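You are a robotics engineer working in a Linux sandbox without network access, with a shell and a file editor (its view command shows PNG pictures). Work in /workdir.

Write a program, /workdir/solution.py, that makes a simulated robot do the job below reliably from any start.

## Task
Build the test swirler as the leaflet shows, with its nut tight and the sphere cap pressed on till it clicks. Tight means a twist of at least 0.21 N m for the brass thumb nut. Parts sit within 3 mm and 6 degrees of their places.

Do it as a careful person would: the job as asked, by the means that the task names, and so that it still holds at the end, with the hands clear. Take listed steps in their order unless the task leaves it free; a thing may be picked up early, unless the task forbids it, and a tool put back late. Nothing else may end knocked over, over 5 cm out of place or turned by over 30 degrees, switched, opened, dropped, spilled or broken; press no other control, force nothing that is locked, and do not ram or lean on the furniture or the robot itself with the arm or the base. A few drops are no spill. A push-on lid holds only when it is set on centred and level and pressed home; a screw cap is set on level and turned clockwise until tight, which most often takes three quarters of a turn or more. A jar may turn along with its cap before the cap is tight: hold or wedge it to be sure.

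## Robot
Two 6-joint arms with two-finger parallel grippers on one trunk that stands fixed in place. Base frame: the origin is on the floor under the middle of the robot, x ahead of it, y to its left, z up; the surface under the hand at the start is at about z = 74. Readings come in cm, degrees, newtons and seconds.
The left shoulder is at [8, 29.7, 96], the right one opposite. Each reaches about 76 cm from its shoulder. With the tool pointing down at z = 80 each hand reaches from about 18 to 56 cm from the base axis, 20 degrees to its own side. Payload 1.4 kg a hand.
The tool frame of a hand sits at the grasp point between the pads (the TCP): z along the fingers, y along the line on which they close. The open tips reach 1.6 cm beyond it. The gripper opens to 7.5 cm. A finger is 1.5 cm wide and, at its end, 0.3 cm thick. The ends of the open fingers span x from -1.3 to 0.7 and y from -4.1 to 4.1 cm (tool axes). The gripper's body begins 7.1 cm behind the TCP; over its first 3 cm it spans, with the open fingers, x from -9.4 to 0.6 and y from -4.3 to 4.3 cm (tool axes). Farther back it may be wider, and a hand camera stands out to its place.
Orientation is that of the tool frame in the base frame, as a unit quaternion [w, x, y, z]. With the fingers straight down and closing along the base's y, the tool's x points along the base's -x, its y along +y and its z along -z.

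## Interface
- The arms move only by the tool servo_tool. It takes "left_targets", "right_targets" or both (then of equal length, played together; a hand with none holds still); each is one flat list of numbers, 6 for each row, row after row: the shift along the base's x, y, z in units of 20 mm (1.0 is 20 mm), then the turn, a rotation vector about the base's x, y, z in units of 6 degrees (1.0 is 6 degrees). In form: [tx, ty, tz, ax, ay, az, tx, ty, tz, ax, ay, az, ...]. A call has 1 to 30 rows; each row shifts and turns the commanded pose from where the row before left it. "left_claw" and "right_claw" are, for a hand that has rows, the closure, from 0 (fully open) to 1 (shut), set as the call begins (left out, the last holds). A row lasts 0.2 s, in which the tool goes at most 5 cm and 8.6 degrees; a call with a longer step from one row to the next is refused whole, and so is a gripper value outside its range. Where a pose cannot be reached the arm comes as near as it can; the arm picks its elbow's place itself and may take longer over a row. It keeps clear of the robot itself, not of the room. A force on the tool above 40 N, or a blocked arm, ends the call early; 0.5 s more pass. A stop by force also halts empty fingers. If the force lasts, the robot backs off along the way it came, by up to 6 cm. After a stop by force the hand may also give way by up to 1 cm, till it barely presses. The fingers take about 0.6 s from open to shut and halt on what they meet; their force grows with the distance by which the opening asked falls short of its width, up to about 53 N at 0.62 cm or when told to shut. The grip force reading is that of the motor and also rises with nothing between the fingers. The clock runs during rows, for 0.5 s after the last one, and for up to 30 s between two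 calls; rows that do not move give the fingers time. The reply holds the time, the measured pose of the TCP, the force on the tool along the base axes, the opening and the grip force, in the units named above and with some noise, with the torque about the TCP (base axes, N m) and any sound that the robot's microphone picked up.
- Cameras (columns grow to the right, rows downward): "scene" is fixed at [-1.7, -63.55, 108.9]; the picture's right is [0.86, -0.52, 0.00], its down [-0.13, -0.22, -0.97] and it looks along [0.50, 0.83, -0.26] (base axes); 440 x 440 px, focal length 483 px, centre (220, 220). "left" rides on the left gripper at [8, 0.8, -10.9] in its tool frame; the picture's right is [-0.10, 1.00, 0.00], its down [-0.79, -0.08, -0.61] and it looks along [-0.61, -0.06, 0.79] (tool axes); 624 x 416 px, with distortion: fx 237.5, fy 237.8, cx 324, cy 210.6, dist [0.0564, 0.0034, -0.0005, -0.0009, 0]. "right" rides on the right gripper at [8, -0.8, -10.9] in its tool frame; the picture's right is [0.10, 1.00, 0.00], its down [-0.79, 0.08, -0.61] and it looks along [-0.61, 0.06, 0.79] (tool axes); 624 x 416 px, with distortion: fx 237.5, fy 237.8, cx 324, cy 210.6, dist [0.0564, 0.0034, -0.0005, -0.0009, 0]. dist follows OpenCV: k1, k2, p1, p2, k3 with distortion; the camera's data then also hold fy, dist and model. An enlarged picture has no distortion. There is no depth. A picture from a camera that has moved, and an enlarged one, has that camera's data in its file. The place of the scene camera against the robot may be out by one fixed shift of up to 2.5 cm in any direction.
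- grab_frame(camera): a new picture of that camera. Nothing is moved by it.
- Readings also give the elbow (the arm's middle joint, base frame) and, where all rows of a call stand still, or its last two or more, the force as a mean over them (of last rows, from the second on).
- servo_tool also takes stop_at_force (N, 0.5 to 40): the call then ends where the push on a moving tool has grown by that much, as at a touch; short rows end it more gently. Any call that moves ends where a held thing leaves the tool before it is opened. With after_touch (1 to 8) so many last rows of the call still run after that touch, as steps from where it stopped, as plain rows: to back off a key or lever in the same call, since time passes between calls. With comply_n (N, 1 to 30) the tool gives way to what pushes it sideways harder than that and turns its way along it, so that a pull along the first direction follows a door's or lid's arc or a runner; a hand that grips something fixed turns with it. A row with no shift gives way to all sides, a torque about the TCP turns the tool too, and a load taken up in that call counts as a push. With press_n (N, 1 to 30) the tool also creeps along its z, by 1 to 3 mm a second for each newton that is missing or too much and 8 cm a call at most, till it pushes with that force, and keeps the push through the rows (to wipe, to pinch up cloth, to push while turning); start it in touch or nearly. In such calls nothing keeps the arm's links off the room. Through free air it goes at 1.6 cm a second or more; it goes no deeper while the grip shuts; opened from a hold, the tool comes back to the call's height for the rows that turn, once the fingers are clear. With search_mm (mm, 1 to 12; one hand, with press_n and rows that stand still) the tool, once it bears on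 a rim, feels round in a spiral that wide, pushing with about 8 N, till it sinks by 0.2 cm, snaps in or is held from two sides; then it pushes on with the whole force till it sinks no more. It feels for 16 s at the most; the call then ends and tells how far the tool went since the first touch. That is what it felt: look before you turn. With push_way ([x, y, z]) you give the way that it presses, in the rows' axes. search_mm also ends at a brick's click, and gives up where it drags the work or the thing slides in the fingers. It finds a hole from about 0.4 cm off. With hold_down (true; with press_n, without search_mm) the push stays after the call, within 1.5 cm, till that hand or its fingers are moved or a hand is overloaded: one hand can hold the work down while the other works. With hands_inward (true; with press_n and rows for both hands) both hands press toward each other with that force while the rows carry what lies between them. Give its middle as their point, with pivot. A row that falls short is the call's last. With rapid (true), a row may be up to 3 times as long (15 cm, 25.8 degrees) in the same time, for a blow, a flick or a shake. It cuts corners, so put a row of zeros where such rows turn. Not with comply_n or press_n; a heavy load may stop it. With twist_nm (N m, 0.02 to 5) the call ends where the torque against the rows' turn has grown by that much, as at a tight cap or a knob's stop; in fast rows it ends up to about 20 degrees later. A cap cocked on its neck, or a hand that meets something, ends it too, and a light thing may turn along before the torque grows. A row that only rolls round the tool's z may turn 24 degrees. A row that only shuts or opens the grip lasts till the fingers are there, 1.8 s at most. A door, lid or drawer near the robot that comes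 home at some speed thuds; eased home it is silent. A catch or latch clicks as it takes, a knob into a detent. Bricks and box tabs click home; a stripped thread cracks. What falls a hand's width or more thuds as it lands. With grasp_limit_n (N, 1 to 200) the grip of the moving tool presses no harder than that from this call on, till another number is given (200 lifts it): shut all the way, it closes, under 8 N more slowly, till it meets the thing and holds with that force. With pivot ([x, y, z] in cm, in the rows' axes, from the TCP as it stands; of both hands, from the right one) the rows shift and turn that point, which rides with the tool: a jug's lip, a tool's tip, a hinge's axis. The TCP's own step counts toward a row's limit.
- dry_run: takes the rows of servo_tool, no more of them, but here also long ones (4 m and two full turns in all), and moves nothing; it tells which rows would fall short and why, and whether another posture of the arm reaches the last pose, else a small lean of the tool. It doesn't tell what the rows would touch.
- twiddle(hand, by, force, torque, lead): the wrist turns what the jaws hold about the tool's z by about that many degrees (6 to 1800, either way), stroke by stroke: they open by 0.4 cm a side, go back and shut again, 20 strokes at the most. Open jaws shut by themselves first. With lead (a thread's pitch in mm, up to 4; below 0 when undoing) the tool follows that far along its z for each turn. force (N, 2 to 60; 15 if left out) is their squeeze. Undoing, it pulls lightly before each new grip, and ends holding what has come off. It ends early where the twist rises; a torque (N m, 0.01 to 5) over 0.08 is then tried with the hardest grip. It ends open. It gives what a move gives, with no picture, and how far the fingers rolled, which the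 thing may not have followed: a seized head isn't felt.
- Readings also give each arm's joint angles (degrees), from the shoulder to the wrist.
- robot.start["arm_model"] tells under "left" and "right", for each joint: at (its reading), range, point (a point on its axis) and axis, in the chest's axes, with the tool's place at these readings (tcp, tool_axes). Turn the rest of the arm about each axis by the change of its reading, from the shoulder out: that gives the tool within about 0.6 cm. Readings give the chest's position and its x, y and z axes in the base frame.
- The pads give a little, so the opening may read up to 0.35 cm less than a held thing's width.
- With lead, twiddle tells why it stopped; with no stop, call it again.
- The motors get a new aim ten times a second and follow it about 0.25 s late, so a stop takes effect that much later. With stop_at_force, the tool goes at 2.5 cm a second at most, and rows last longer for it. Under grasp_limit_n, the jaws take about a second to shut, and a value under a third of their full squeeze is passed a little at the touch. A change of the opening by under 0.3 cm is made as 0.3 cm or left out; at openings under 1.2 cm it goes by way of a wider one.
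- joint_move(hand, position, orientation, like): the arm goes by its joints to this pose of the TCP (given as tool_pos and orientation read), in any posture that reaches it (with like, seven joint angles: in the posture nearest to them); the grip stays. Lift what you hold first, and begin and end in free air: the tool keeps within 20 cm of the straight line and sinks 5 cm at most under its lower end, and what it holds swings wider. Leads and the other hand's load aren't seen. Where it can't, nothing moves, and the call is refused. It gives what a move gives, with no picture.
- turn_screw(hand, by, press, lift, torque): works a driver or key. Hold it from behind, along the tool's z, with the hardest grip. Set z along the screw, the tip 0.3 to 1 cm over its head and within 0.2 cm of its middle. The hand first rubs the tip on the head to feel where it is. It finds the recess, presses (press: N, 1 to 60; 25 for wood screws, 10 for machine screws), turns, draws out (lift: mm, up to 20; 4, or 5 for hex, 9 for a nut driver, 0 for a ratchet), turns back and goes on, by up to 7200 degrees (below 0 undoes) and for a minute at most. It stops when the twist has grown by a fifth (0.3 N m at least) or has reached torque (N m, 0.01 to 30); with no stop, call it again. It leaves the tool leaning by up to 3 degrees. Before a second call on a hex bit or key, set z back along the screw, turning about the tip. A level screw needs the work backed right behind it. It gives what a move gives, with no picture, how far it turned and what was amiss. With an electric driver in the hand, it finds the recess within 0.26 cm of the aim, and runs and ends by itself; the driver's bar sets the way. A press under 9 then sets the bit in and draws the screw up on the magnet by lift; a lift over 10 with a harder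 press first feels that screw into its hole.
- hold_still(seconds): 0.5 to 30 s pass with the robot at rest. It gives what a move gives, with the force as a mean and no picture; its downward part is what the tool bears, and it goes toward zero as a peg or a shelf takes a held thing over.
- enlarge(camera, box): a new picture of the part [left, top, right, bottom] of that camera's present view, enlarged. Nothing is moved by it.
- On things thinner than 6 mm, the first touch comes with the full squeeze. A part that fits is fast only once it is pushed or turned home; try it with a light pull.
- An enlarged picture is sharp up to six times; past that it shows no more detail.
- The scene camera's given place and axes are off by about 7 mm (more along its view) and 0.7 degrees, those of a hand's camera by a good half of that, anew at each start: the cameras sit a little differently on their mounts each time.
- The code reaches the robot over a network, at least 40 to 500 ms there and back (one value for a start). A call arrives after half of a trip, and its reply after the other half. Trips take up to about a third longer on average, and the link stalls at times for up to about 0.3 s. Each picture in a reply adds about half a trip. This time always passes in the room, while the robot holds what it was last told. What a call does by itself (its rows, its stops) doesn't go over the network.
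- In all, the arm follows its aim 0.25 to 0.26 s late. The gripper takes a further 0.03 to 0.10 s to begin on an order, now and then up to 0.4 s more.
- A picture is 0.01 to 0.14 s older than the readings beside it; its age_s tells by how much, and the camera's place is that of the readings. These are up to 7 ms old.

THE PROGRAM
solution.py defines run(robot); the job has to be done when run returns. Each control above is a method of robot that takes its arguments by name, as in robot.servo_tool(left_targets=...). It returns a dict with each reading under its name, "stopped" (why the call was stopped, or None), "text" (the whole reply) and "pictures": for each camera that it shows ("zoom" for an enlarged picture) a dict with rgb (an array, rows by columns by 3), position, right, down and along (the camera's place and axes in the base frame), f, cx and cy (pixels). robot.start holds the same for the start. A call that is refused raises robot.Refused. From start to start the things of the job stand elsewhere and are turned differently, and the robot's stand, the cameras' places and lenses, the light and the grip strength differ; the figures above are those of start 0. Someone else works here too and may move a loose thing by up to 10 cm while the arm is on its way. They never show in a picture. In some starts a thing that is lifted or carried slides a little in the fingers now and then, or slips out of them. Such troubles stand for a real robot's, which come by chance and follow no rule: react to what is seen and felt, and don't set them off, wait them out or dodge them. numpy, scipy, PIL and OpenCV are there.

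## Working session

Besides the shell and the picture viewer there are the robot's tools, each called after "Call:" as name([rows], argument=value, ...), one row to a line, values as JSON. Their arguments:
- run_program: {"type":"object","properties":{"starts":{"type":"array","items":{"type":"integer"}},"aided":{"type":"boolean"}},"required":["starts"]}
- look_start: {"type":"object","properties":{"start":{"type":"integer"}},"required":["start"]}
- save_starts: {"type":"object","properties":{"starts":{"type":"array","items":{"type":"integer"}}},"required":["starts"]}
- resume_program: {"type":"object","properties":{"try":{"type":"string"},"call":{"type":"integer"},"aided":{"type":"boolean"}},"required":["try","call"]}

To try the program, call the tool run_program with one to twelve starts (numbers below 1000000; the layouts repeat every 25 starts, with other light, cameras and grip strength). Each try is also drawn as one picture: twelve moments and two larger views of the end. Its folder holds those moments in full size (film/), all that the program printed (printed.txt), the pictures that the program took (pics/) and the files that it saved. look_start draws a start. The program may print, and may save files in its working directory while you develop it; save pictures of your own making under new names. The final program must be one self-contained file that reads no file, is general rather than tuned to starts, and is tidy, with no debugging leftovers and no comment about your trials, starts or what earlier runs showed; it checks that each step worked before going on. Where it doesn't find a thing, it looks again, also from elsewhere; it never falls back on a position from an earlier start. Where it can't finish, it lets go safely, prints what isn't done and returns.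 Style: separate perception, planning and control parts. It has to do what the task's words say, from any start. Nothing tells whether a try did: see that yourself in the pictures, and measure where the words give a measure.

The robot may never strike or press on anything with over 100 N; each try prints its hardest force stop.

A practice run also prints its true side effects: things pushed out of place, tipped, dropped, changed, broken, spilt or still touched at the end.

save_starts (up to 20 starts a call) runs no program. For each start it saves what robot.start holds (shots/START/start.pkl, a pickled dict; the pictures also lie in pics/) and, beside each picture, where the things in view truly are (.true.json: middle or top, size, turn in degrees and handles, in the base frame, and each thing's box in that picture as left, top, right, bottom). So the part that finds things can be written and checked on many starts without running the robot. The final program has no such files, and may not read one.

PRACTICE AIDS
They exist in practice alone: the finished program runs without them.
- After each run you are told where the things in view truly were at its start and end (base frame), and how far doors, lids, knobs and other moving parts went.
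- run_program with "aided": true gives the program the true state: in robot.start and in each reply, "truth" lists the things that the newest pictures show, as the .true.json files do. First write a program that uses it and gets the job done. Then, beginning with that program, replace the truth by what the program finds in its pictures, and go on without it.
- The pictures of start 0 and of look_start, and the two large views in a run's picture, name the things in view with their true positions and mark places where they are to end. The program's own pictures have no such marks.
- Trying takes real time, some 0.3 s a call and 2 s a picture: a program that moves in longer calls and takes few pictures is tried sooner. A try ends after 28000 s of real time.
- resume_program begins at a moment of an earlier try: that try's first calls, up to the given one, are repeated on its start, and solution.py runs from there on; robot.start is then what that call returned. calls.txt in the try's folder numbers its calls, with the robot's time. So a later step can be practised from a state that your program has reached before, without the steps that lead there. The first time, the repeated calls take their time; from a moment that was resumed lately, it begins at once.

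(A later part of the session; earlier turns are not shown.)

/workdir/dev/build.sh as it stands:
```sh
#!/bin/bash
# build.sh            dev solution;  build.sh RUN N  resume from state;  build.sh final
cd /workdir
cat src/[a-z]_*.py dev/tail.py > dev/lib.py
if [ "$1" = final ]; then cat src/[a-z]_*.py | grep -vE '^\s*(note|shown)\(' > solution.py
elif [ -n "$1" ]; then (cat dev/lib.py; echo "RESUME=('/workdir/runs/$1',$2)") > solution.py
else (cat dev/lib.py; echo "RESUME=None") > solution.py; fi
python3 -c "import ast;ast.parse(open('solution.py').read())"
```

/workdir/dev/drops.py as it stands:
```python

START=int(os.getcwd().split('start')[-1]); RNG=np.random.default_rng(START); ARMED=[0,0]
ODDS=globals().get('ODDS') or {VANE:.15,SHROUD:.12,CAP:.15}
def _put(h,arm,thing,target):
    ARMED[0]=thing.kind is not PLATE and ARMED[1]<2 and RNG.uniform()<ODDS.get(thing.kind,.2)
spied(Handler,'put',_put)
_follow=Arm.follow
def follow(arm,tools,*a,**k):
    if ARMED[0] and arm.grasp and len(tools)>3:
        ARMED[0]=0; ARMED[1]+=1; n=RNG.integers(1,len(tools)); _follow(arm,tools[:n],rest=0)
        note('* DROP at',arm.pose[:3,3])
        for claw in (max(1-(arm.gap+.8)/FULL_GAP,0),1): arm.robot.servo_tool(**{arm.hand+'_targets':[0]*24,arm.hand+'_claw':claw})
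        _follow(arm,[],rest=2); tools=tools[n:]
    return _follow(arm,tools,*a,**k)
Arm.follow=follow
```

```bash
cd /workdir; cat src/a_geom.py src/b_kin.py src/c_shapes.py
```

```text
"""Builds the test swirler with two arms and their hand cameras.

Lengths are in cm and angles in degrees. A pose is a 4 x 4 matrix; a step is a
6-vector, a shift followed by a rotation vector.

Parts of this file: geometry, the robot's build, the kit's shapes, perception,
planning, control, and the job itself.
"""
import itertools
from collections import Counter, namedtuple
from contextlib import contextmanager, suppress
from functools import cached_property, partial

import cv2
import numpy as np
from scipy.ndimage import (binary_opening, distance_transform_edt, gaussian_filter1d, label,
                           minimum_filter1d)
from scipy.spatial import ConvexHull, cKDTree
from scipy.spatial.transform import Rotation

# =============================================================================
# Geometry
# =============================================================================

inv = np.linalg.inv
norm = np.linalg.norm
UP = np.array([0.0, 0.0, 1.0])


def pose(rotation=None, place=(0, 0, 0)):
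    T = np.eye(4)
    T[:3, 3] = place
    if rotation is not None:
        T[:3, :3] = rotation
    return T


def shift(x=0.0, y=0.0, z=0.0):
    return pose(None, (x, y, z))


def turn(x=0.0, y=0.0, z=0.0):
    return pose(cv2.Rodrigues(np.radians([x, y, z], dtype=float))[0])


def from_step(step):
    return shift(*step[:3]) @ turn(*step[3:6])


def to_step(T):
    return np.r_[T[:3, 3], Rotation.from_matrix(T[:3, :3]).as_rotvec(degrees=True)]


def apply(T, points):
    return np.asarray(points, float) @ T[:3, :3].T + T[:3, 3]


def unit(v):
    return v / (norm(v, axis=-1, keepdims=True) + 1e-12)


def wrap(angle, period=360.0):
    return (angle + period / 2) % period - period / 2


def heading(v):
    return np.degrees(np.arctan2(v[1], v[0]))


def lean(T):
    """Angle between a pose's z axis and the vertical."""
    return np.degrees(np.arccos(np.clip(T[2, 2], -1, 1)))


def difference(A, B):
    """Shift and turn, in the base axes, that take pose A to pose B."""
    return np.r_[B[:3, 3] - A[:3, 3], to_step(B @ inv(A))[3:]]


def moved(T, step):
    """Pose T shifted and turned about its own origin, in the base axes."""
    return pose(turn(*step[3:6])[:3, :3] @ T[:3, :3], T[:3, 3] + step[:3])


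def between(A, B, share):
    return moved(A, difference(A, B) * share)


def raised(T, height):
    return shift(z=height) @ T


# =============================================================================
# The robot's build
# =============================================================================

HANDS = ('left', 'right')
POINTING_DOWN = pose(np.diag([-1.0, 1.0, -1.0]))


def other_hand(hand):
    return HANDS[1 - HANDS.index(hand)]


class Chain:
    """Forward and inverse kinematics of one arm, from the model that the robot gives."""

    WEIGHTS = (0, 14, 10, 4.5, 4, 7)  # N, of each link
    STIFFNESS = np.array([82, 82, 82, 40, 12, 12])  # N m per radian, of each joint
    STAND = (15.6, 42, 85)  # the x of its front, the y of its sides and the z of its top
    BALLS = ((0.2, 10.1, 8.4), (3, 15.8, 6.2), (12.7, 4.2, 3.5))  # round the hand: x and z from the wrist, radius

    def __init__(self, model, chest):
        real = [i for i, axis in enumerate(model['axis']) if norm(axis) > 0.5]
        self.at = np.array(model['at'])[real]
        self.limits = np.array(model['range'])[real]
        self.points = np.array(model['point'])[real] + chest
        self.axes = unit(np.array(model['axis'])[real])
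        u, _, v = np.linalg.svd(np.array(model['tool_axes']).T)
        self.tool = pose(u @ v, np.array(model['tcp']) + chest)
        base, shoulder, elbow, bend, side, roll = self.points
        wrist = roll + self.axes[5] * np.dot(side - roll, self.axes[5])
        self.base = base[:2]
        self.wrist = apply(inv(self.tool), wrist)
        self.shoulder = np.array([norm((shoulder - base)[:2]), shoulder[2]])
        self.links = norm(elbow - shoulder), norm(bend - elbow), norm(wrist - bend)
        across = np.cross(UP, unit((wrist - base) * [1, 1, 0]))
        natural = [UP, across, across, across,
                   np.cross(unit(wrist - bend), across), self.tool[:3, 2]]
        self.signs = np.sign([np.dot(a, b) for a, b in zip(self.axes, natural)])
        self.zero = self.at - self.signs * self._angles(self.tool[None])[0]

    def _angles(self, tools):
        """Joint angles in a plain geometric convention; NaN beyond reach."""
        x, z = tools[:, :3, 0], tools[:, :3, 2]
        wrist = tools[:, :3, :3] @ self.wrist + tools[:, :3, 3]
        flat = wrist[:, :2] - self.base
        swing = np.arctan2(flat[:, 1], flat[:, 0])
        out = np.stack([np.cos(swing), np.sin(swing), 0 * swing], 1)
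        across = np.cross(UP, out)
        sideways = np.arcsin(np.clip((z * across).sum(1), -1, 1))
        pitch = np.arctan2((z * out).sum(1), z[:, 2]) % (2 * np.pi)
        upper, fore, last = self.links
        r = norm(flat, axis=1) - self.shoulder[0] - last * np.sin(pitch)
        h = wrist[:, 2] - self.shoulder[1] - last * np.cos(pitch)
        cosine = (r * r + h * h - upper ** 2 - fore ** 2) / (2 * upper * fore)
        elbow = np.arccos(np.where(abs(cosine) <= 1, cosine, np.nan))
        shoulder = np.arctan2(r, h) - np.arctan2(fore * np.sin(elbow), upper + fore * np.cos(elbow))
        rest = out * np.cos(pitch)[:, None] - UP * np.sin(pitch)[:, None]
        roll = np.arctan2((np.cross(rest, x) * z).sum(1), (rest * x).sum(1))
        return np.degrees(np.stack(
            [swing, shoulder, elbow, pitch - shoulder - elbow, sideways, roll], 1))

    def joints(self, tools):
        """Joint readings for one tool pose or a stack of them."""
        tools = np.asarray(tools)
        q = self.zero + self.signs * self._angles(tools.reshape(-1, 4, 4))
        return q.reshape(tools.shape[:-2] + (6,))

    def margin(self, q):
        """Degrees left to the nearest joint stop, to a stretched elbow, or to the robot's own body."""
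        angles = (q - self.zero) * self.signs
        room = np.minimum(q - self.limits[:, 0], self.limits[:, 1] - q).min(-1)
        return np.nan_to_num(np.min([room, angles[..., 2] - 20, 5 * self._body_room(angles)], 0), nan=-90.0)

    def _body_room(self, angles):
        """The room to the stand and to the upper arm, beyond what the robot keeps by itself."""
        swing, shoulder, elbow, wrist, sideways, roll = np.moveaxis(np.radians(angles)[..., None], -2, 0)
        out = np.concatenate([np.cos(swing), np.sin(swing), 0 * swing], -1)
        across = np.cross(UP, out)
        upper, fore, last = (out * np.sin(a) + UP * np.cos(a) for a in np.cumsum([shoulder, elbow, wrist], 0))
        z = last * np.cos(sideways) + across * np.sin(sideways)
        x = np.cross(across, last) * np.cos(roll) + np.cross(z, np.cross(across, last)) * np.sin(roll)
        root = np.r_[self.base, self.shoulder[1]]
        bend = root + out * self.shoulder[0] + self.links[0] * upper + self.links[1] * fore

        def to_stand(p):
            return norm(np.maximum(np.where([0, 1, 0], abs(p), p) - self.STAND, 0), axis=-1)

        def to_link(p, direction, length):
            along = ((p - root) * direction).sum(-1, keepdims=True).clip(0, length)
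            return norm(p - root - along * direction, axis=-1)

        rooms = [to_stand(bend) - 6]
        for ahead, along, radius in self.BALLS:
            p = bend + self.links[2] * last + ahead * x + along * z
            rooms += [to_stand(p) - radius, to_link(p, upper, self.links[0]) - radius - 3.3,
                      to_link(p, -UP, 20) - radius - 5.4]
        return np.min(rooms, 0)

    def frames(self, q):
        """How each link has moved from the model's posture."""
        T, frames = np.eye(4), []
        for point, axis, angle in zip(self.points, self.axes, q - self.at):
            R = turn(*(axis * angle))[:3, :3]
            T = T @ pose(R, point - R @ point)
            frames.append(T)
        return frames

    def forward(self, q):
        return self.frames(q)[-1] @ self.tool

    def straining(self, tool, force):
        """The pose to command so that the soft arm stays at the given one and exerts a force."""
        if not np.any(force):
            return tool
        q = self.joints(tool)
        torques = [np.cross(tool[:3, 3] - apply(T, point), force) @ T[:3, :3] @ axis / 100
                   for T, point, axis in zip(self.frames(q), self.points, self.axes)]
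        return self.forward(q + np.degrees(torques / self.STIFFNESS))

    def loads(self, q):
        """The arm's own weight as a torque (N m) about each joint."""
        frames = self.frames(q)
        points = [apply(T, p) for T, p in zip(frames, self.points)] + [apply(frames[5], self.tool[:3, 3])]
        moment, weight, torques = np.zeros(3), 0.0, np.zeros(6)
        for i in range(5, 0, -1):
            weight += self.WEIGHTS[i]
            moment += self.WEIGHTS[i] * (points[i] + points[i + 1]) / 2
            axis = frames[i][:3, :3] @ self.axes[i]
            torques[i] = np.cross(moment - weight * points[i], -UP) @ axis / 100
        return torques


# =============================================================================
# Shapes: each tells its visible edges, what it hides, and how far points are from it
# =============================================================================

def segment(a, b, spacing):
    """Sample points along a straight edge, each with its direction."""
    a, b = np.asarray(a, float), np.asarray(b, float)
    count = max(1, int(norm(b - a) / spacing))
    share = (np.arange(count)[:, None] + 0.5) / count
    return np.hstack([a + share * (b - a), np.tile(unit(b - a), (count, 1))])


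def ring(radius, height, spacing):
    a = np.linspace(0, 2 * np.pi, max(12, int(2 * np.pi * radius / spacing)), endpoint=False)
    c, s = np.cos(a), np.sin(a)
    return np.stack([radius * c, radius * s, height + 0 * a, -s, c, 0 * a], 1)


def placed(T, samples):
    return np.hstack([apply(T, samples[:, :3]), samples[:, 3:] @ T[:3, :3].T])


class Turned:
    """A solid of revolution about z; its outline (radius, height) runs anticlockwise."""

    CELL, BORDER = 0.02, 3.0

    def __init__(self, outline, unmarked=()):
        self.outline = np.array(outline, float)
        self.rims = [p for i, p in enumerate(self.outline) if p[0] > 0 and i not in unmarked]
        self.radius, self.height = self.outline.max(0)
        self.reach = np.hypot(self.radius, self.height / 2)
        self.along_ray = np.r_[np.geomspace(0.06, 1, 10), np.arange(1.25, 2 * self.reach, 0.25)]
        size = np.array([self.radius + self.BORDER, self.height + 2 * self.BORDER]) / self.CELL
        solid = np.zeros(size[::-1].astype(int), np.uint8)
        corners = (self.outline + [0, self.BORDER]) / self.CELL
        cv2.fillPoly(solid, [np.round(corners).astype(np.int32)], 1)
        self.field = self.CELL * (cv2.distanceTransform(1 - solid, cv2.DIST_L2, 5)
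                                  - cv2.distanceTransform(solid, cv2.DIST_L2, 5))

    def distance(self, points):
        rows, columns = self.field.shape
        r = np.hypot(points[..., 0], points[..., 1]) / self.CELL
        z = (points[..., 2] + self.BORDER) / self.CELL
        return self.field[np.clip(z + 0.5, 0, rows - 1).astype(int),
                          np.clip(r + 0.5, 0, columns - 1).astype(int)]

    def hides(self, eye, points):
        sights = unit(eye - points)
        entry = np.maximum(((UP * self.height / 2 - points) * sights).sum(1, keepdims=True) - self.reach, 0)
        along = np.minimum(entry + self.along_ray, norm(eye - points, axis=1, keepdims=True))
        rays = points[:, None] + along[..., None] * sights[:, None]
        return (self.distance(rays) < -1.5 * self.CELL).any(1)

    def edges(self, eye, spacing):
        found = [ring(r, z, spacing) for r, z in self.rims]
        away, towards = np.hypot(eye[0], eye[1]), np.arctan2(eye[1], eye[0])
        for (r0, z0), (r1, z1) in zip(self.outline, self.outline[1:]):
            if z1 - z0 < 0.25:
                continue
            cosine = (r0 + (r1 - r0) * (eye[2] - z0) / (z1 - z0)) / max(away, 1e-6)
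            if abs(cosine) < 1:
                for a in towards + np.arccos(cosine) * np.array([-1, 1]):
                    c, s = np.cos(a), np.sin(a)
                    found.append(segment([r0 * c, r0 * s, z0], [r1 * c, r1 * s, z1], spacing))
        found = np.vstack(found)
        return found[~self.hides(eye, found[:, :3])]

    def surface(self, spacing=1.0):
        """Points spread over the surface, for clearance checks."""
        return np.vstack([ring(r, z, spacing)[:, :3]
                          for a, b in zip(self.outline, self.outline[1:])
                          for r, z in np.linspace(a, b, 1 + int(norm(b - a) / spacing), False)])


class Ball:
    def __init__(self, radius):
        self.radius = radius

    def distance(self, points):
        return norm(points, axis=-1) - self.radius

    def hides(self, eye, points):
        rays = unit(eye - points)
        nearest = np.maximum(-(points * rays).sum(1), 0)[:, None] * rays + points
        return self.distance(nearest) < -0.02

    def edges(self, eye, spacing):
        sine = self.radius / norm(eye)
        facing = turn(z=heading(eye)) @ turn(y=np.degrees(np.arccos(unit(eye)[2])))
        return placed(facing, ring(self.radius * np.sqrt(1 - sine ** 2), self.radius * sine, spacing))

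    def surface(self, spacing=1.0):
        return np.vstack([ring(self.radius * np.cos(a), self.radius * np.sin(a), spacing)[:, :3]
                          for a in np.radians(np.arange(-90, 91, 30))])


class Hull:
    """The convex hull of some corners."""

    def __init__(self, corners):
        self.corners = np.array(corners, float)
        hull = ConvexHull(self.corners)
        self.planes, self.triangles = hull.equations, hull.simplices
        self.creases = [(sorted(set(hull.simplices[i]) & set(hull.simplices[j])), [i, j])
                        for i, others in enumerate(hull.neighbors) for j in others
                        if i < j and self.planes[i, :3] @ self.planes[j, :3] < 0.99]
        self.faces = np.unique(self.planes.round(5), axis=0)

    def distance(self, points):
        return (points @ self.faces[:, :3].T + self.faces[:, 3]).max(-1)

    def hides(self, eye, points):
        start = points @ self.faces[:, :3].T + self.faces[:, 3] + 0.02
        rate = (eye - points) @ self.faces[:, :3].T + 1e-9
        enter = np.where(rate < 0, -start / rate, 0).max(1)
        leave = np.where(rate > 0, -start / rate, 1).min(1)
        return np.maximum(enter, 0) < np.minimum(leave, 1)

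    def edges(self, eye, spacing):
        facing = self.planes[:, :3] @ eye + self.planes[:, 3] > 0
        return np.vstack([segment(*self.corners[ends], spacing) for ends, faces in self.creases
                          if facing[faces].any() and norm(np.subtract(*self.corners[ends])) > 0.15])

    def surface(self, spacing=1.0):
        points = []
        for a, b, c in self.corners[self.triangles]:
            n = int(np.ceil(max(norm(b - a), norm(c - a), norm(c - b)) / spacing))
            points += [a + (i * (b - a) + j * (c - a)) / n
                       for i in range(n + 1) for j in range(n + 1 - i)]
        points = np.vstack([self.corners, points])
        return points[np.unique(np.round(points / spacing), axis=0, return_index=True)[1]]


def box(xs, ys, zs):
    return Hull(list(itertools.product(xs, ys, zs)))


def blade(length, width, height, corner, bevel):
    """An upright slab with its four corners cut off and a bevel round its top and its foot."""
    plan = [(length / 2, width / 2 - corner), (length / 2 - corner, width / 2)]
    inset = [(x - bevel * a, y - bevel * b) for (x, y), (a, b) in zip(plan, ((1, 0.414), (0.414, 1)))]
    return Hull([(x * i, y * j, z) for i, j in itertools.product((-1, 1), repeat=2)
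                 for z, outline in ((0, inset), (bevel, plan), (height - bevel, plan), (height, inset))
                 for x, y in outline])


class Group:
    """Several shapes that keep their places against each other."""

    def __init__(self, members):
        self.members = [(shape, T, inv(T)) for shape, T in members]

    def distance(self, points):
        return np.min([s.distance(apply(back, points)) for s, _, back in self.members], 0)

    def hides(self, eye, points):
        hidden = np.zeros(len(points), bool)
        for shape, _, back in self.members:
            hidden |= shape.hides(apply(back, eye), apply(back, points))
        return hidden

    def edges(self, eye, spacing):
        found = np.vstack([placed(T, s.edges(apply(back, eye), spacing))
                           for s, T, back in self.members])
        return found[~self.hides(eye, found[:, :3])]

    def surface(self, spacing=1.0):
        return np.vstack([apply(T, s.surface(spacing)) for s, T, _ in self.members])


class Slots:
    """The mouths of chamfered slots, given by their poses in the face that holds them."""

    def __init__(self, poses, length, width, bevel):
        self.poses, self.half, self.bevel = poses, np.array([length, width]) / 2, bevel

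    def edges(self, eye, spacing):
        found = []
        for T in self.poses:
            seen_from = apply(inv(T), eye)
            for axis, sign in itertools.product((0, 1), (-1, 1)):
                out, along = np.eye(3)[axis] * sign, np.eye(3)[1 - axis] * self.half[1 - axis]
                lips = [out * (self.half[axis] + self.bevel)]
                if self.bevel and (seen_from - lips[0]) @ (UP - out) > 0:
                    lips.append(out * self.half[axis] - UP * self.bevel)
                found += [placed(T, segment(p - along, p + along, spacing)) for p in lips]
        return np.vstack(found)


class Drilled(Group):
    """A body with slots; the edges down in the slots lie inside the plain body."""

    def __init__(self, body, slots):
        super().__init__([(body, np.eye(4))])
        self.body, self.slots = body, slots

    def hides(self, eye, points):
        return self.body.hides(eye, points + unit(eye - points) * 0.3)

    def edges(self, eye, spacing):
        mouths = self.slots.edges(eye, spacing)
        return np.vstack([self.body.edges(eye, spacing), mouths[~self.hides(eye, mouths[:, :3])]])


class Lines:
    """Straight edges, given as pairs of ends, that are always in view."""

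    def __init__(self, lines):
        self.lines = lines

    def edges(self, eye, spacing):
        return np.vstack([segment(a, b, spacing) for a, b in self.lines])
```

```bash
cd /workdir; dev/build.sh; cat dev/drops.py >> solution.py; cat src/d_hand.py src/e_kit.py
```

```text
# =============================================================================
# The hand's shape, in the tool frame
# =============================================================================

FULL_GAP = 7.5
FINGER_SECTIONS = (  # height z, back edge x, thickness at the front and at the back
    (1.62, -0.56, 0.25, 0.25), (-1.1, -2.8, 0.73, 0.5), (-2.8, -4.75, 1.40, 0.9),
    (-4.25, -6.6, 2.00, 1.6), (-5.05, -9.5, 2.40, 2.4), (-6.5, -9.5, 2.40, 2.4))
FINGER_FRONT = 0.7
FINGER = [Hull([corner for z, back, front_thickness, back_thickness in pair
                for corner in ((FINGER_FRONT, 0, z), (FINGER_FRONT, front_thickness, z),
                               (back, 0, z), (back, back_thickness, z))])
          for pair in zip(FINGER_SECTIONS, FINGER_SECTIONS[1:])]
PALM = box((-9.4, 0.6), (-4.4, 4.4), (-10.1, -6.4))
WRIST_AND_CAMERA = (box((-8.0, -0.8), (-3.6, 3.6), (-20.0, -10.1)),
                    box((-1.0, 7.6), (-1.5, 1.5), (-13.6, -11.8)),
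                    box((7.6, 10.6), (-2.4, 2.4), (-13.6, -10.5)))
FINGER_POINTS = np.vstack([FINGER[0].surface(0.5)] + [part.surface() for part in FINGER[1:]])
PALM_POINTS = np.vstack([part.surface(1.3) for part in (PALM, *WRIST_AND_CAMERA)])
HAND_MARGINS = np.r_[np.tile(np.interp(FINGER_POINTS[:, 2], (-4, 0), (0.4, 0)), 2),
                     np.full(len(PALM_POINTS), 0.7)]
FINGERTIP_POINTS = FINGER[0].surface(0.2)
MIRROR = np.diag([1.0, -1.0, 1.0, 1.0])


def hand_shape(gap):
    """The parts of the hand that stand in its own camera's view."""
    fingers = [(part, side @ shift(y=gap / 2)) for part in FINGER for side in (np.eye(4), MIRROR)]
    return Group(fingers + [(PALM, np.eye(4))])


def hand_points(gap):
    finger = FINGER_POINTS + [0, gap / 2, 0]
    return np.vstack([finger, apply(MIRROR, finger), PALM_POINTS])


def hull_of(points):
    return points[ConvexHull(points).vertices]


def lowest_point(tools, points):
    """For each tool pose, the height of the lowest of some points that go with it."""
    return (tools[..., 2, :3] @ points.T).min(-1) + tools[..., 2, 3]


def finger_edges(gap):
    """The edges of the fingers that stand out in their own hand's camera."""
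    lines = np.array([[(0.714, 0.26, 1.44), (0.70, 0.727, -1.16)],
                      [(0.70, 0.727, -1.16), (0.68, 2.32, -4.96)],
                      [(0.615, 0.10, 1.64), (0.615, 0.24, 1.64)],
                      [(-2.673, 0.07, -0.944), (-4.70, 0.264, -2.73)]]) + [0, gap / 2, 0]
    return Lines(np.vstack([lines, apply(MIRROR, lines)]))


# =============================================================================
# The kit: each part's shape, how it can be held, and where it belongs on the plate
# =============================================================================

TABLE = 74.0
AIRSPACE = (63, 39, 88)  # short of this x and y and above this z, the arms move freely
PAD = 1.0  # a part is held this far beyond the TCP, near the fingertips
TILTS = (0, 15, -15, 25, -25, 35, -35, 42, 48, 55)
SPINS = [turn(z=a) for a in range(0, 360, 15)]

Hold = namedtuple('Hold', 'width height cost across', defaults=[0, (0, 1, 0)])  # a place for the pads
Grip = namedtuple('Grip', 'pose width cost')  # pose: the tool's, in the part's frame


class Kind:
    """What all parts of one sort share. A part's frame lies in the middle of its foot."""

    TINTS = {'dark': ['grey'], 'black': ['grey'], 'light': ['grey'], 'shiny': ['grey', 'table', 'other']}

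    def __init__(self, name, colour, shape, holds=(), seats=(), travel=0.0, spins=SPINS,
                 reversible=False, weight=0.3, lies=(0,), steady=1):
        """travel: the guided way into the seat.

        lies: the turns, about y or about x and y, with which it can lie on a level top;
        the first few of them are steady enough to be set down in.
        """
        self.name, self.colour, self.tints = name, colour, self.TINTS.get(colour, [colour])
        self.shape, self.points, self.weight = shape, shape.surface(), weight
        self.seats, self.travel, self.turned = seats, travel, spins is SPINS
        self.height = self.points[:, 2].max()
        self.radius = norm(self.points[:, :2], axis=1).max()
        self.middle = UP * self.height / 2
        self.reach = norm(self.points - self.middle, axis=1).max()
        flip = shift(z=self.height) @ turn(y=180)
        self.symmetries = np.array(spins + [S @ flip for S in spins if reversible])
        self.lies = [self.laid(turn(*np.r_[0, angles][-2:])) for angles in lies]
        self.rests = self.lies[:steady]
        self.guises = [(i, S @ turn(z=a)) for i, lie in enumerate(self.lies) for S in self.symmetries
                       for a in (range(0, 15, 3) if self.turned and not self.round(lie) else [0])]
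        self.ups = np.array([(self.lies[i] @ S)[2, :3] for i, S in self.guises])
        self.grips = [list(self._grips(lie, holds)) for lie in self.lies]

    def _grips(self, lie, holds):
        """The grips from above on a part that lies so, with the hand just clear of the table."""
        for hold, side, tilt in itertools.product(holds, (0, 180)[:1 + (lean(lie) % 180 > 1)], TILTS):
            across = lie[:3, :3] @ hold.across
            tool = (shift(*apply(lie, UP * hold.height)) @ turn(z=heading(across) - 90 + side)
                    @ turn(y=-tilt) @ POINTING_DOWN @ shift(z=-PAD))
            hand = hand_points(hold.width + 0.4)
            lift = max(0.12 - (apply(tool, hand)[:, 2] - HAND_MARGINS).min(), 0)
            held = inv(lie) @ raised(tool, lift)
            clear = self.shape.distance(apply(held, hand)) - HAND_MARGINS
            pads = self.shape.distance(apply(held @ shift(y=hold.width / 2), FINGERTIP_POINTS))
            if abs(across[2]) < 0.1 and clear.min() > 0.08 and -0.05 < pads.min() < 0.1:
                yield Grip(held, hold.width, hold.cost + lift)

    def round(self, lie):
        """Whether it looks the same from all sides as it lies so."""
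        return self.turned and abs(lie[2, 2]) > 0.999

    def laid(self, T):
        """The pose turned like T with the part's middle over the origin and its lowest point at that height."""
        return shift(*-apply(T, self.middle)[:2], -lowest_point(T, self.shape.surface(0.3))) @ T

    def off_balance(self, poses):
        """Degrees from each pose to the nearest one in which the part can lie."""
        return np.degrees(np.arccos((poses[..., 2, :3] @ self.ups.T).max(-1).clip(-1, 1)))

    def nearest_lie(self, T):
        """The number of the lie that a pose is nearest to, and the like pose that is turned as that lie is."""
        i, S = self.guises[np.argmax(self.ups @ T[2, :3])]
        return i, T @ inv(S)

    def grips_at(self, T):
        return self.grips[self.nearest_lie(T)[0]] if self.off_balance(T) < 12 else sum(self.grips, [])

    def settled(self, T):
        """A measured pose, made exact if the part lies on the table or on the plate or the rack."""
        i, T = self.nearest_lie(T)
        if self.off_balance(T) > 5:
            return T
        x, y, z = apply(T, self.middle) - apply(self.lies[i], self.middle)
        z = min((TABLE, TABLE + PLATE_TOP, z), key=lambda level: 0.6 if level == z else abs(level - z))
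        return shift(x, y, z) @ turn(z=heading((T @ inv(self.lies[i]))[:3, 0])) @ self.lies[i]

    def apart(self, A, B):
        """How far the part's surface in one pose is at the most from that in another."""
        return abs(self.shape.distance(apply(inv(A) @ B, self.points))).max()


def bored(outside, bore, recess=(), bevel=0.085):
    """A turned part with a chamfered hole right through it, and maybe a recess underneath."""
    foot, top = (recess[-1][1] if recess else 0), outside[-1][1]
    return Turned([*outside, (bore + bevel, top), (bore, top - bevel),
                   (bore, foot + bevel), (bore + bevel, foot), *recess[::-1], outside[0]])


def shoulder(radius, height, bevel=0.06):
    return (radius, height - bevel), (radius - bevel, height)


PLATE_TOP, ROD_TOP, SLOT_DEPTH, SKIRT = 1.4, 13.56, 1.0, 0.6
THREAD_TOP, NUT_HOME, PITCH = 11.25, 10.45, 0.125  # the nut slides down to THREAD_TOP
SLOTS = [turn(z=40 * k) @ shift(4.705, 0, PLATE_TOP) @ turn(z=30) for k in range(9)]
RACK_SLOTS = [shift(x, 3.8 * k, PLATE_TOP) for x in (-3.4, 3.4) for k in range(-2, 3)][:9]
SUNK = shift(z=-SLOT_DEPTH)

PLATE = Kind(
    'back plate', 'dark',
    Drilled(Turned([(0, 0), (7, 0), *shoulder(7, PLATE_TOP, 0.05), (0.4, PLATE_TOP),
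                    *shoulder(0.4, ROD_TOP, 0.1), (0, ROD_TOP)], unmarked=(4,)),
            Slots(SLOTS, 3.655, 0.55, 0.1)),
    holds=[Hold(0.8, 8.8), Hold(0.8, 10.5, 0.3), Hold(0.8, 11.6, 0.6), Hold(0.8, 12.9, 0.9)], weight=13.3)
RACK = Kind(
    'rack', 'blue',
    Drilled(box((-6.73, 6.73), (-9.43, 9.43), (0, PLATE_TOP)), Slots(RACK_SLOTS, 3.72, 0.6, 0.1)),
    spins=[turn()])
HUB = Kind(
    'hub', 'red',
    bored([(2.2, 0), *shoulder(2.2, 0.4), (1.5, 0.4), *shoulder(1.5, 1), (1, 1), *shoulder(1, 5.4)], 0.435),
    holds=[Hold(2.0, 4.7), Hold(2.0, 5.2, 0.5), Hold(2.0, 4.0), Hold(4.4, 0.2, 2)],
    seats=[shift(z=PLATE_TOP)], travel=ROD_TOP - PLATE_TOP, lies=(0, 103.6, 180))
VANE = Kind(
    'vane', 'shiny', blade(3.58, 0.5, 4.17, 0.135, 0.09),
    holds=[Hold(0.5, 2.8), Hold(0.5, 3.5, 0.4), Hold(3.6, 2.8, 0, (1, 0, 0)), Hold(3.6, 3.5, 0.4, (1, 0, 0)),
           Hold(4.2, 2.1, 0.3, (0, 0, 1))],
    seats=[slot @ SUNK for slot in SLOTS], travel=SLOT_DEPTH,
    spins=[turn(), turn(z=180)], reversible=True, lies=((90, 0), 0, 90))
SHROUD = Kind(
    'shroud', 'light',
    bored([(6.85, 0), (6.85, 0.64), *shoulder(6.85, 0.98), (2.6, 0.98), *shoulder(2.6, 4)], 2.085,
          recess=[(6.5, 0), (6.5, SKIRT)]),
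    holds=[Hold(5.2, 2.4), Hold(5.2, 3.2, 0.3)],
    seats=[shift(z=4.0)], travel=ROD_TOP - 4.0, weight=2.4, lies=(0, 180))
PLUG = Kind(
    'neck plug', 'blue',
    bored([(2, 0), (2, 0.65), (2.6, 0.65), *shoulder(2.6, 1.09), (1.1, 1.09), *shoulder(1.1, 2.3)], 0.45),
    holds=[Hold(2.2, 1.9), Hold(2.2, 2.15, 0.3), Hold(5.2, 0.87, 1.5)],
    seats=[shift(z=7.35)], travel=ROD_TOP - 7.35, lies=(0, 141, 180))
COLLAR = Kind(
    'collar', 'black', bored([(1.04, 0), (1.1, 0.06), *shoulder(1.1, 0.8)], 0.435),
    holds=[Hold(2.2, 0.77), Hold(2.2, 1.0, 0.3)],
    seats=[shift(z=9.65)], travel=ROD_TOP - 9.65, reversible=True, lies=(0, 90))
NUT = Kind(
    'nut', 'brass', bored([(0.8, 0), (0.8, 0.39), (1.43, 0.39), (1.43, 1.5)], 0.425),
    holds=[Hold(2.95, 0.95), Hold(2.95, 1.2, 0.3)],
    seats=[shift(z=THREAD_TOP)], travel=ROD_TOP - THREAD_TOP, lies=(0, 90, 180))
CAP = Kind(
    'sphere cap', 'light',
    Group([(Turned([(0.505, 0), (0.84, 0), (0.9, 0.06), (0.9, 0.9), *shoulder(0.9, 1.18), (0, 1.18),
                    (0, 0.9), (0.42, 0.9), (0.42, 0.085)]), np.eye(4)), (Ball(1.0), shift(z=2.2))]),
    holds=[Hold(1.8, 0.65), Hold(2.0, 2.2, 0.4)],
    seats=[shift(z=ROD_TOP - 0.9)], travel=0.9, lies=(87.4, 0), steady=2)

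ORDER = (HUB, VANE, SHROUD, PLUG, COLLAR, NUT, CAP)  # as on the leaflet


class Thing:
    """One part, and where it is believed to be: lying loose, or in a host that carries it."""

    NOWHERE = shift(x=-1e3)

    def __init__(self, kind):
        self.kind, self.host, self.local = kind, None, self.NOWHERE
        self.last_host = None
        self.trail = []  # the poses from which it has gone missing since it was last taken; the latest first
        self.aim_off = np.zeros(3)  # makes up for where it has missed its seat

    def lose(self):
        """Takes it out of the world, and remembers where it was last."""
        if not self.missing:
            self.last_host = self.host
            self.trail.insert(0, self.pose)
        self.put(self.NOWHERE)

    def unseat(self, place, seat):
        """Lets it count as loose at a place beside the middle of its seat, and has it aimed better next time."""
        self.put(place)
        self.aim_off = 0.6 * (self.aim_off + (seat - self.middle) * [1, 1, 0])

    @property
    def missing(self):
        return self.local is self.NOWHERE

    def put(self, place, host=None):
        self.host, self.local = host, place if host is None else inv(host.pose) @ place

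    @property
    def pose(self):
        return self.local if self.host is None else self.host.pose @ self.local

    @property
    def middle(self):
        return apply(self.pose, self.kind.middle)
```

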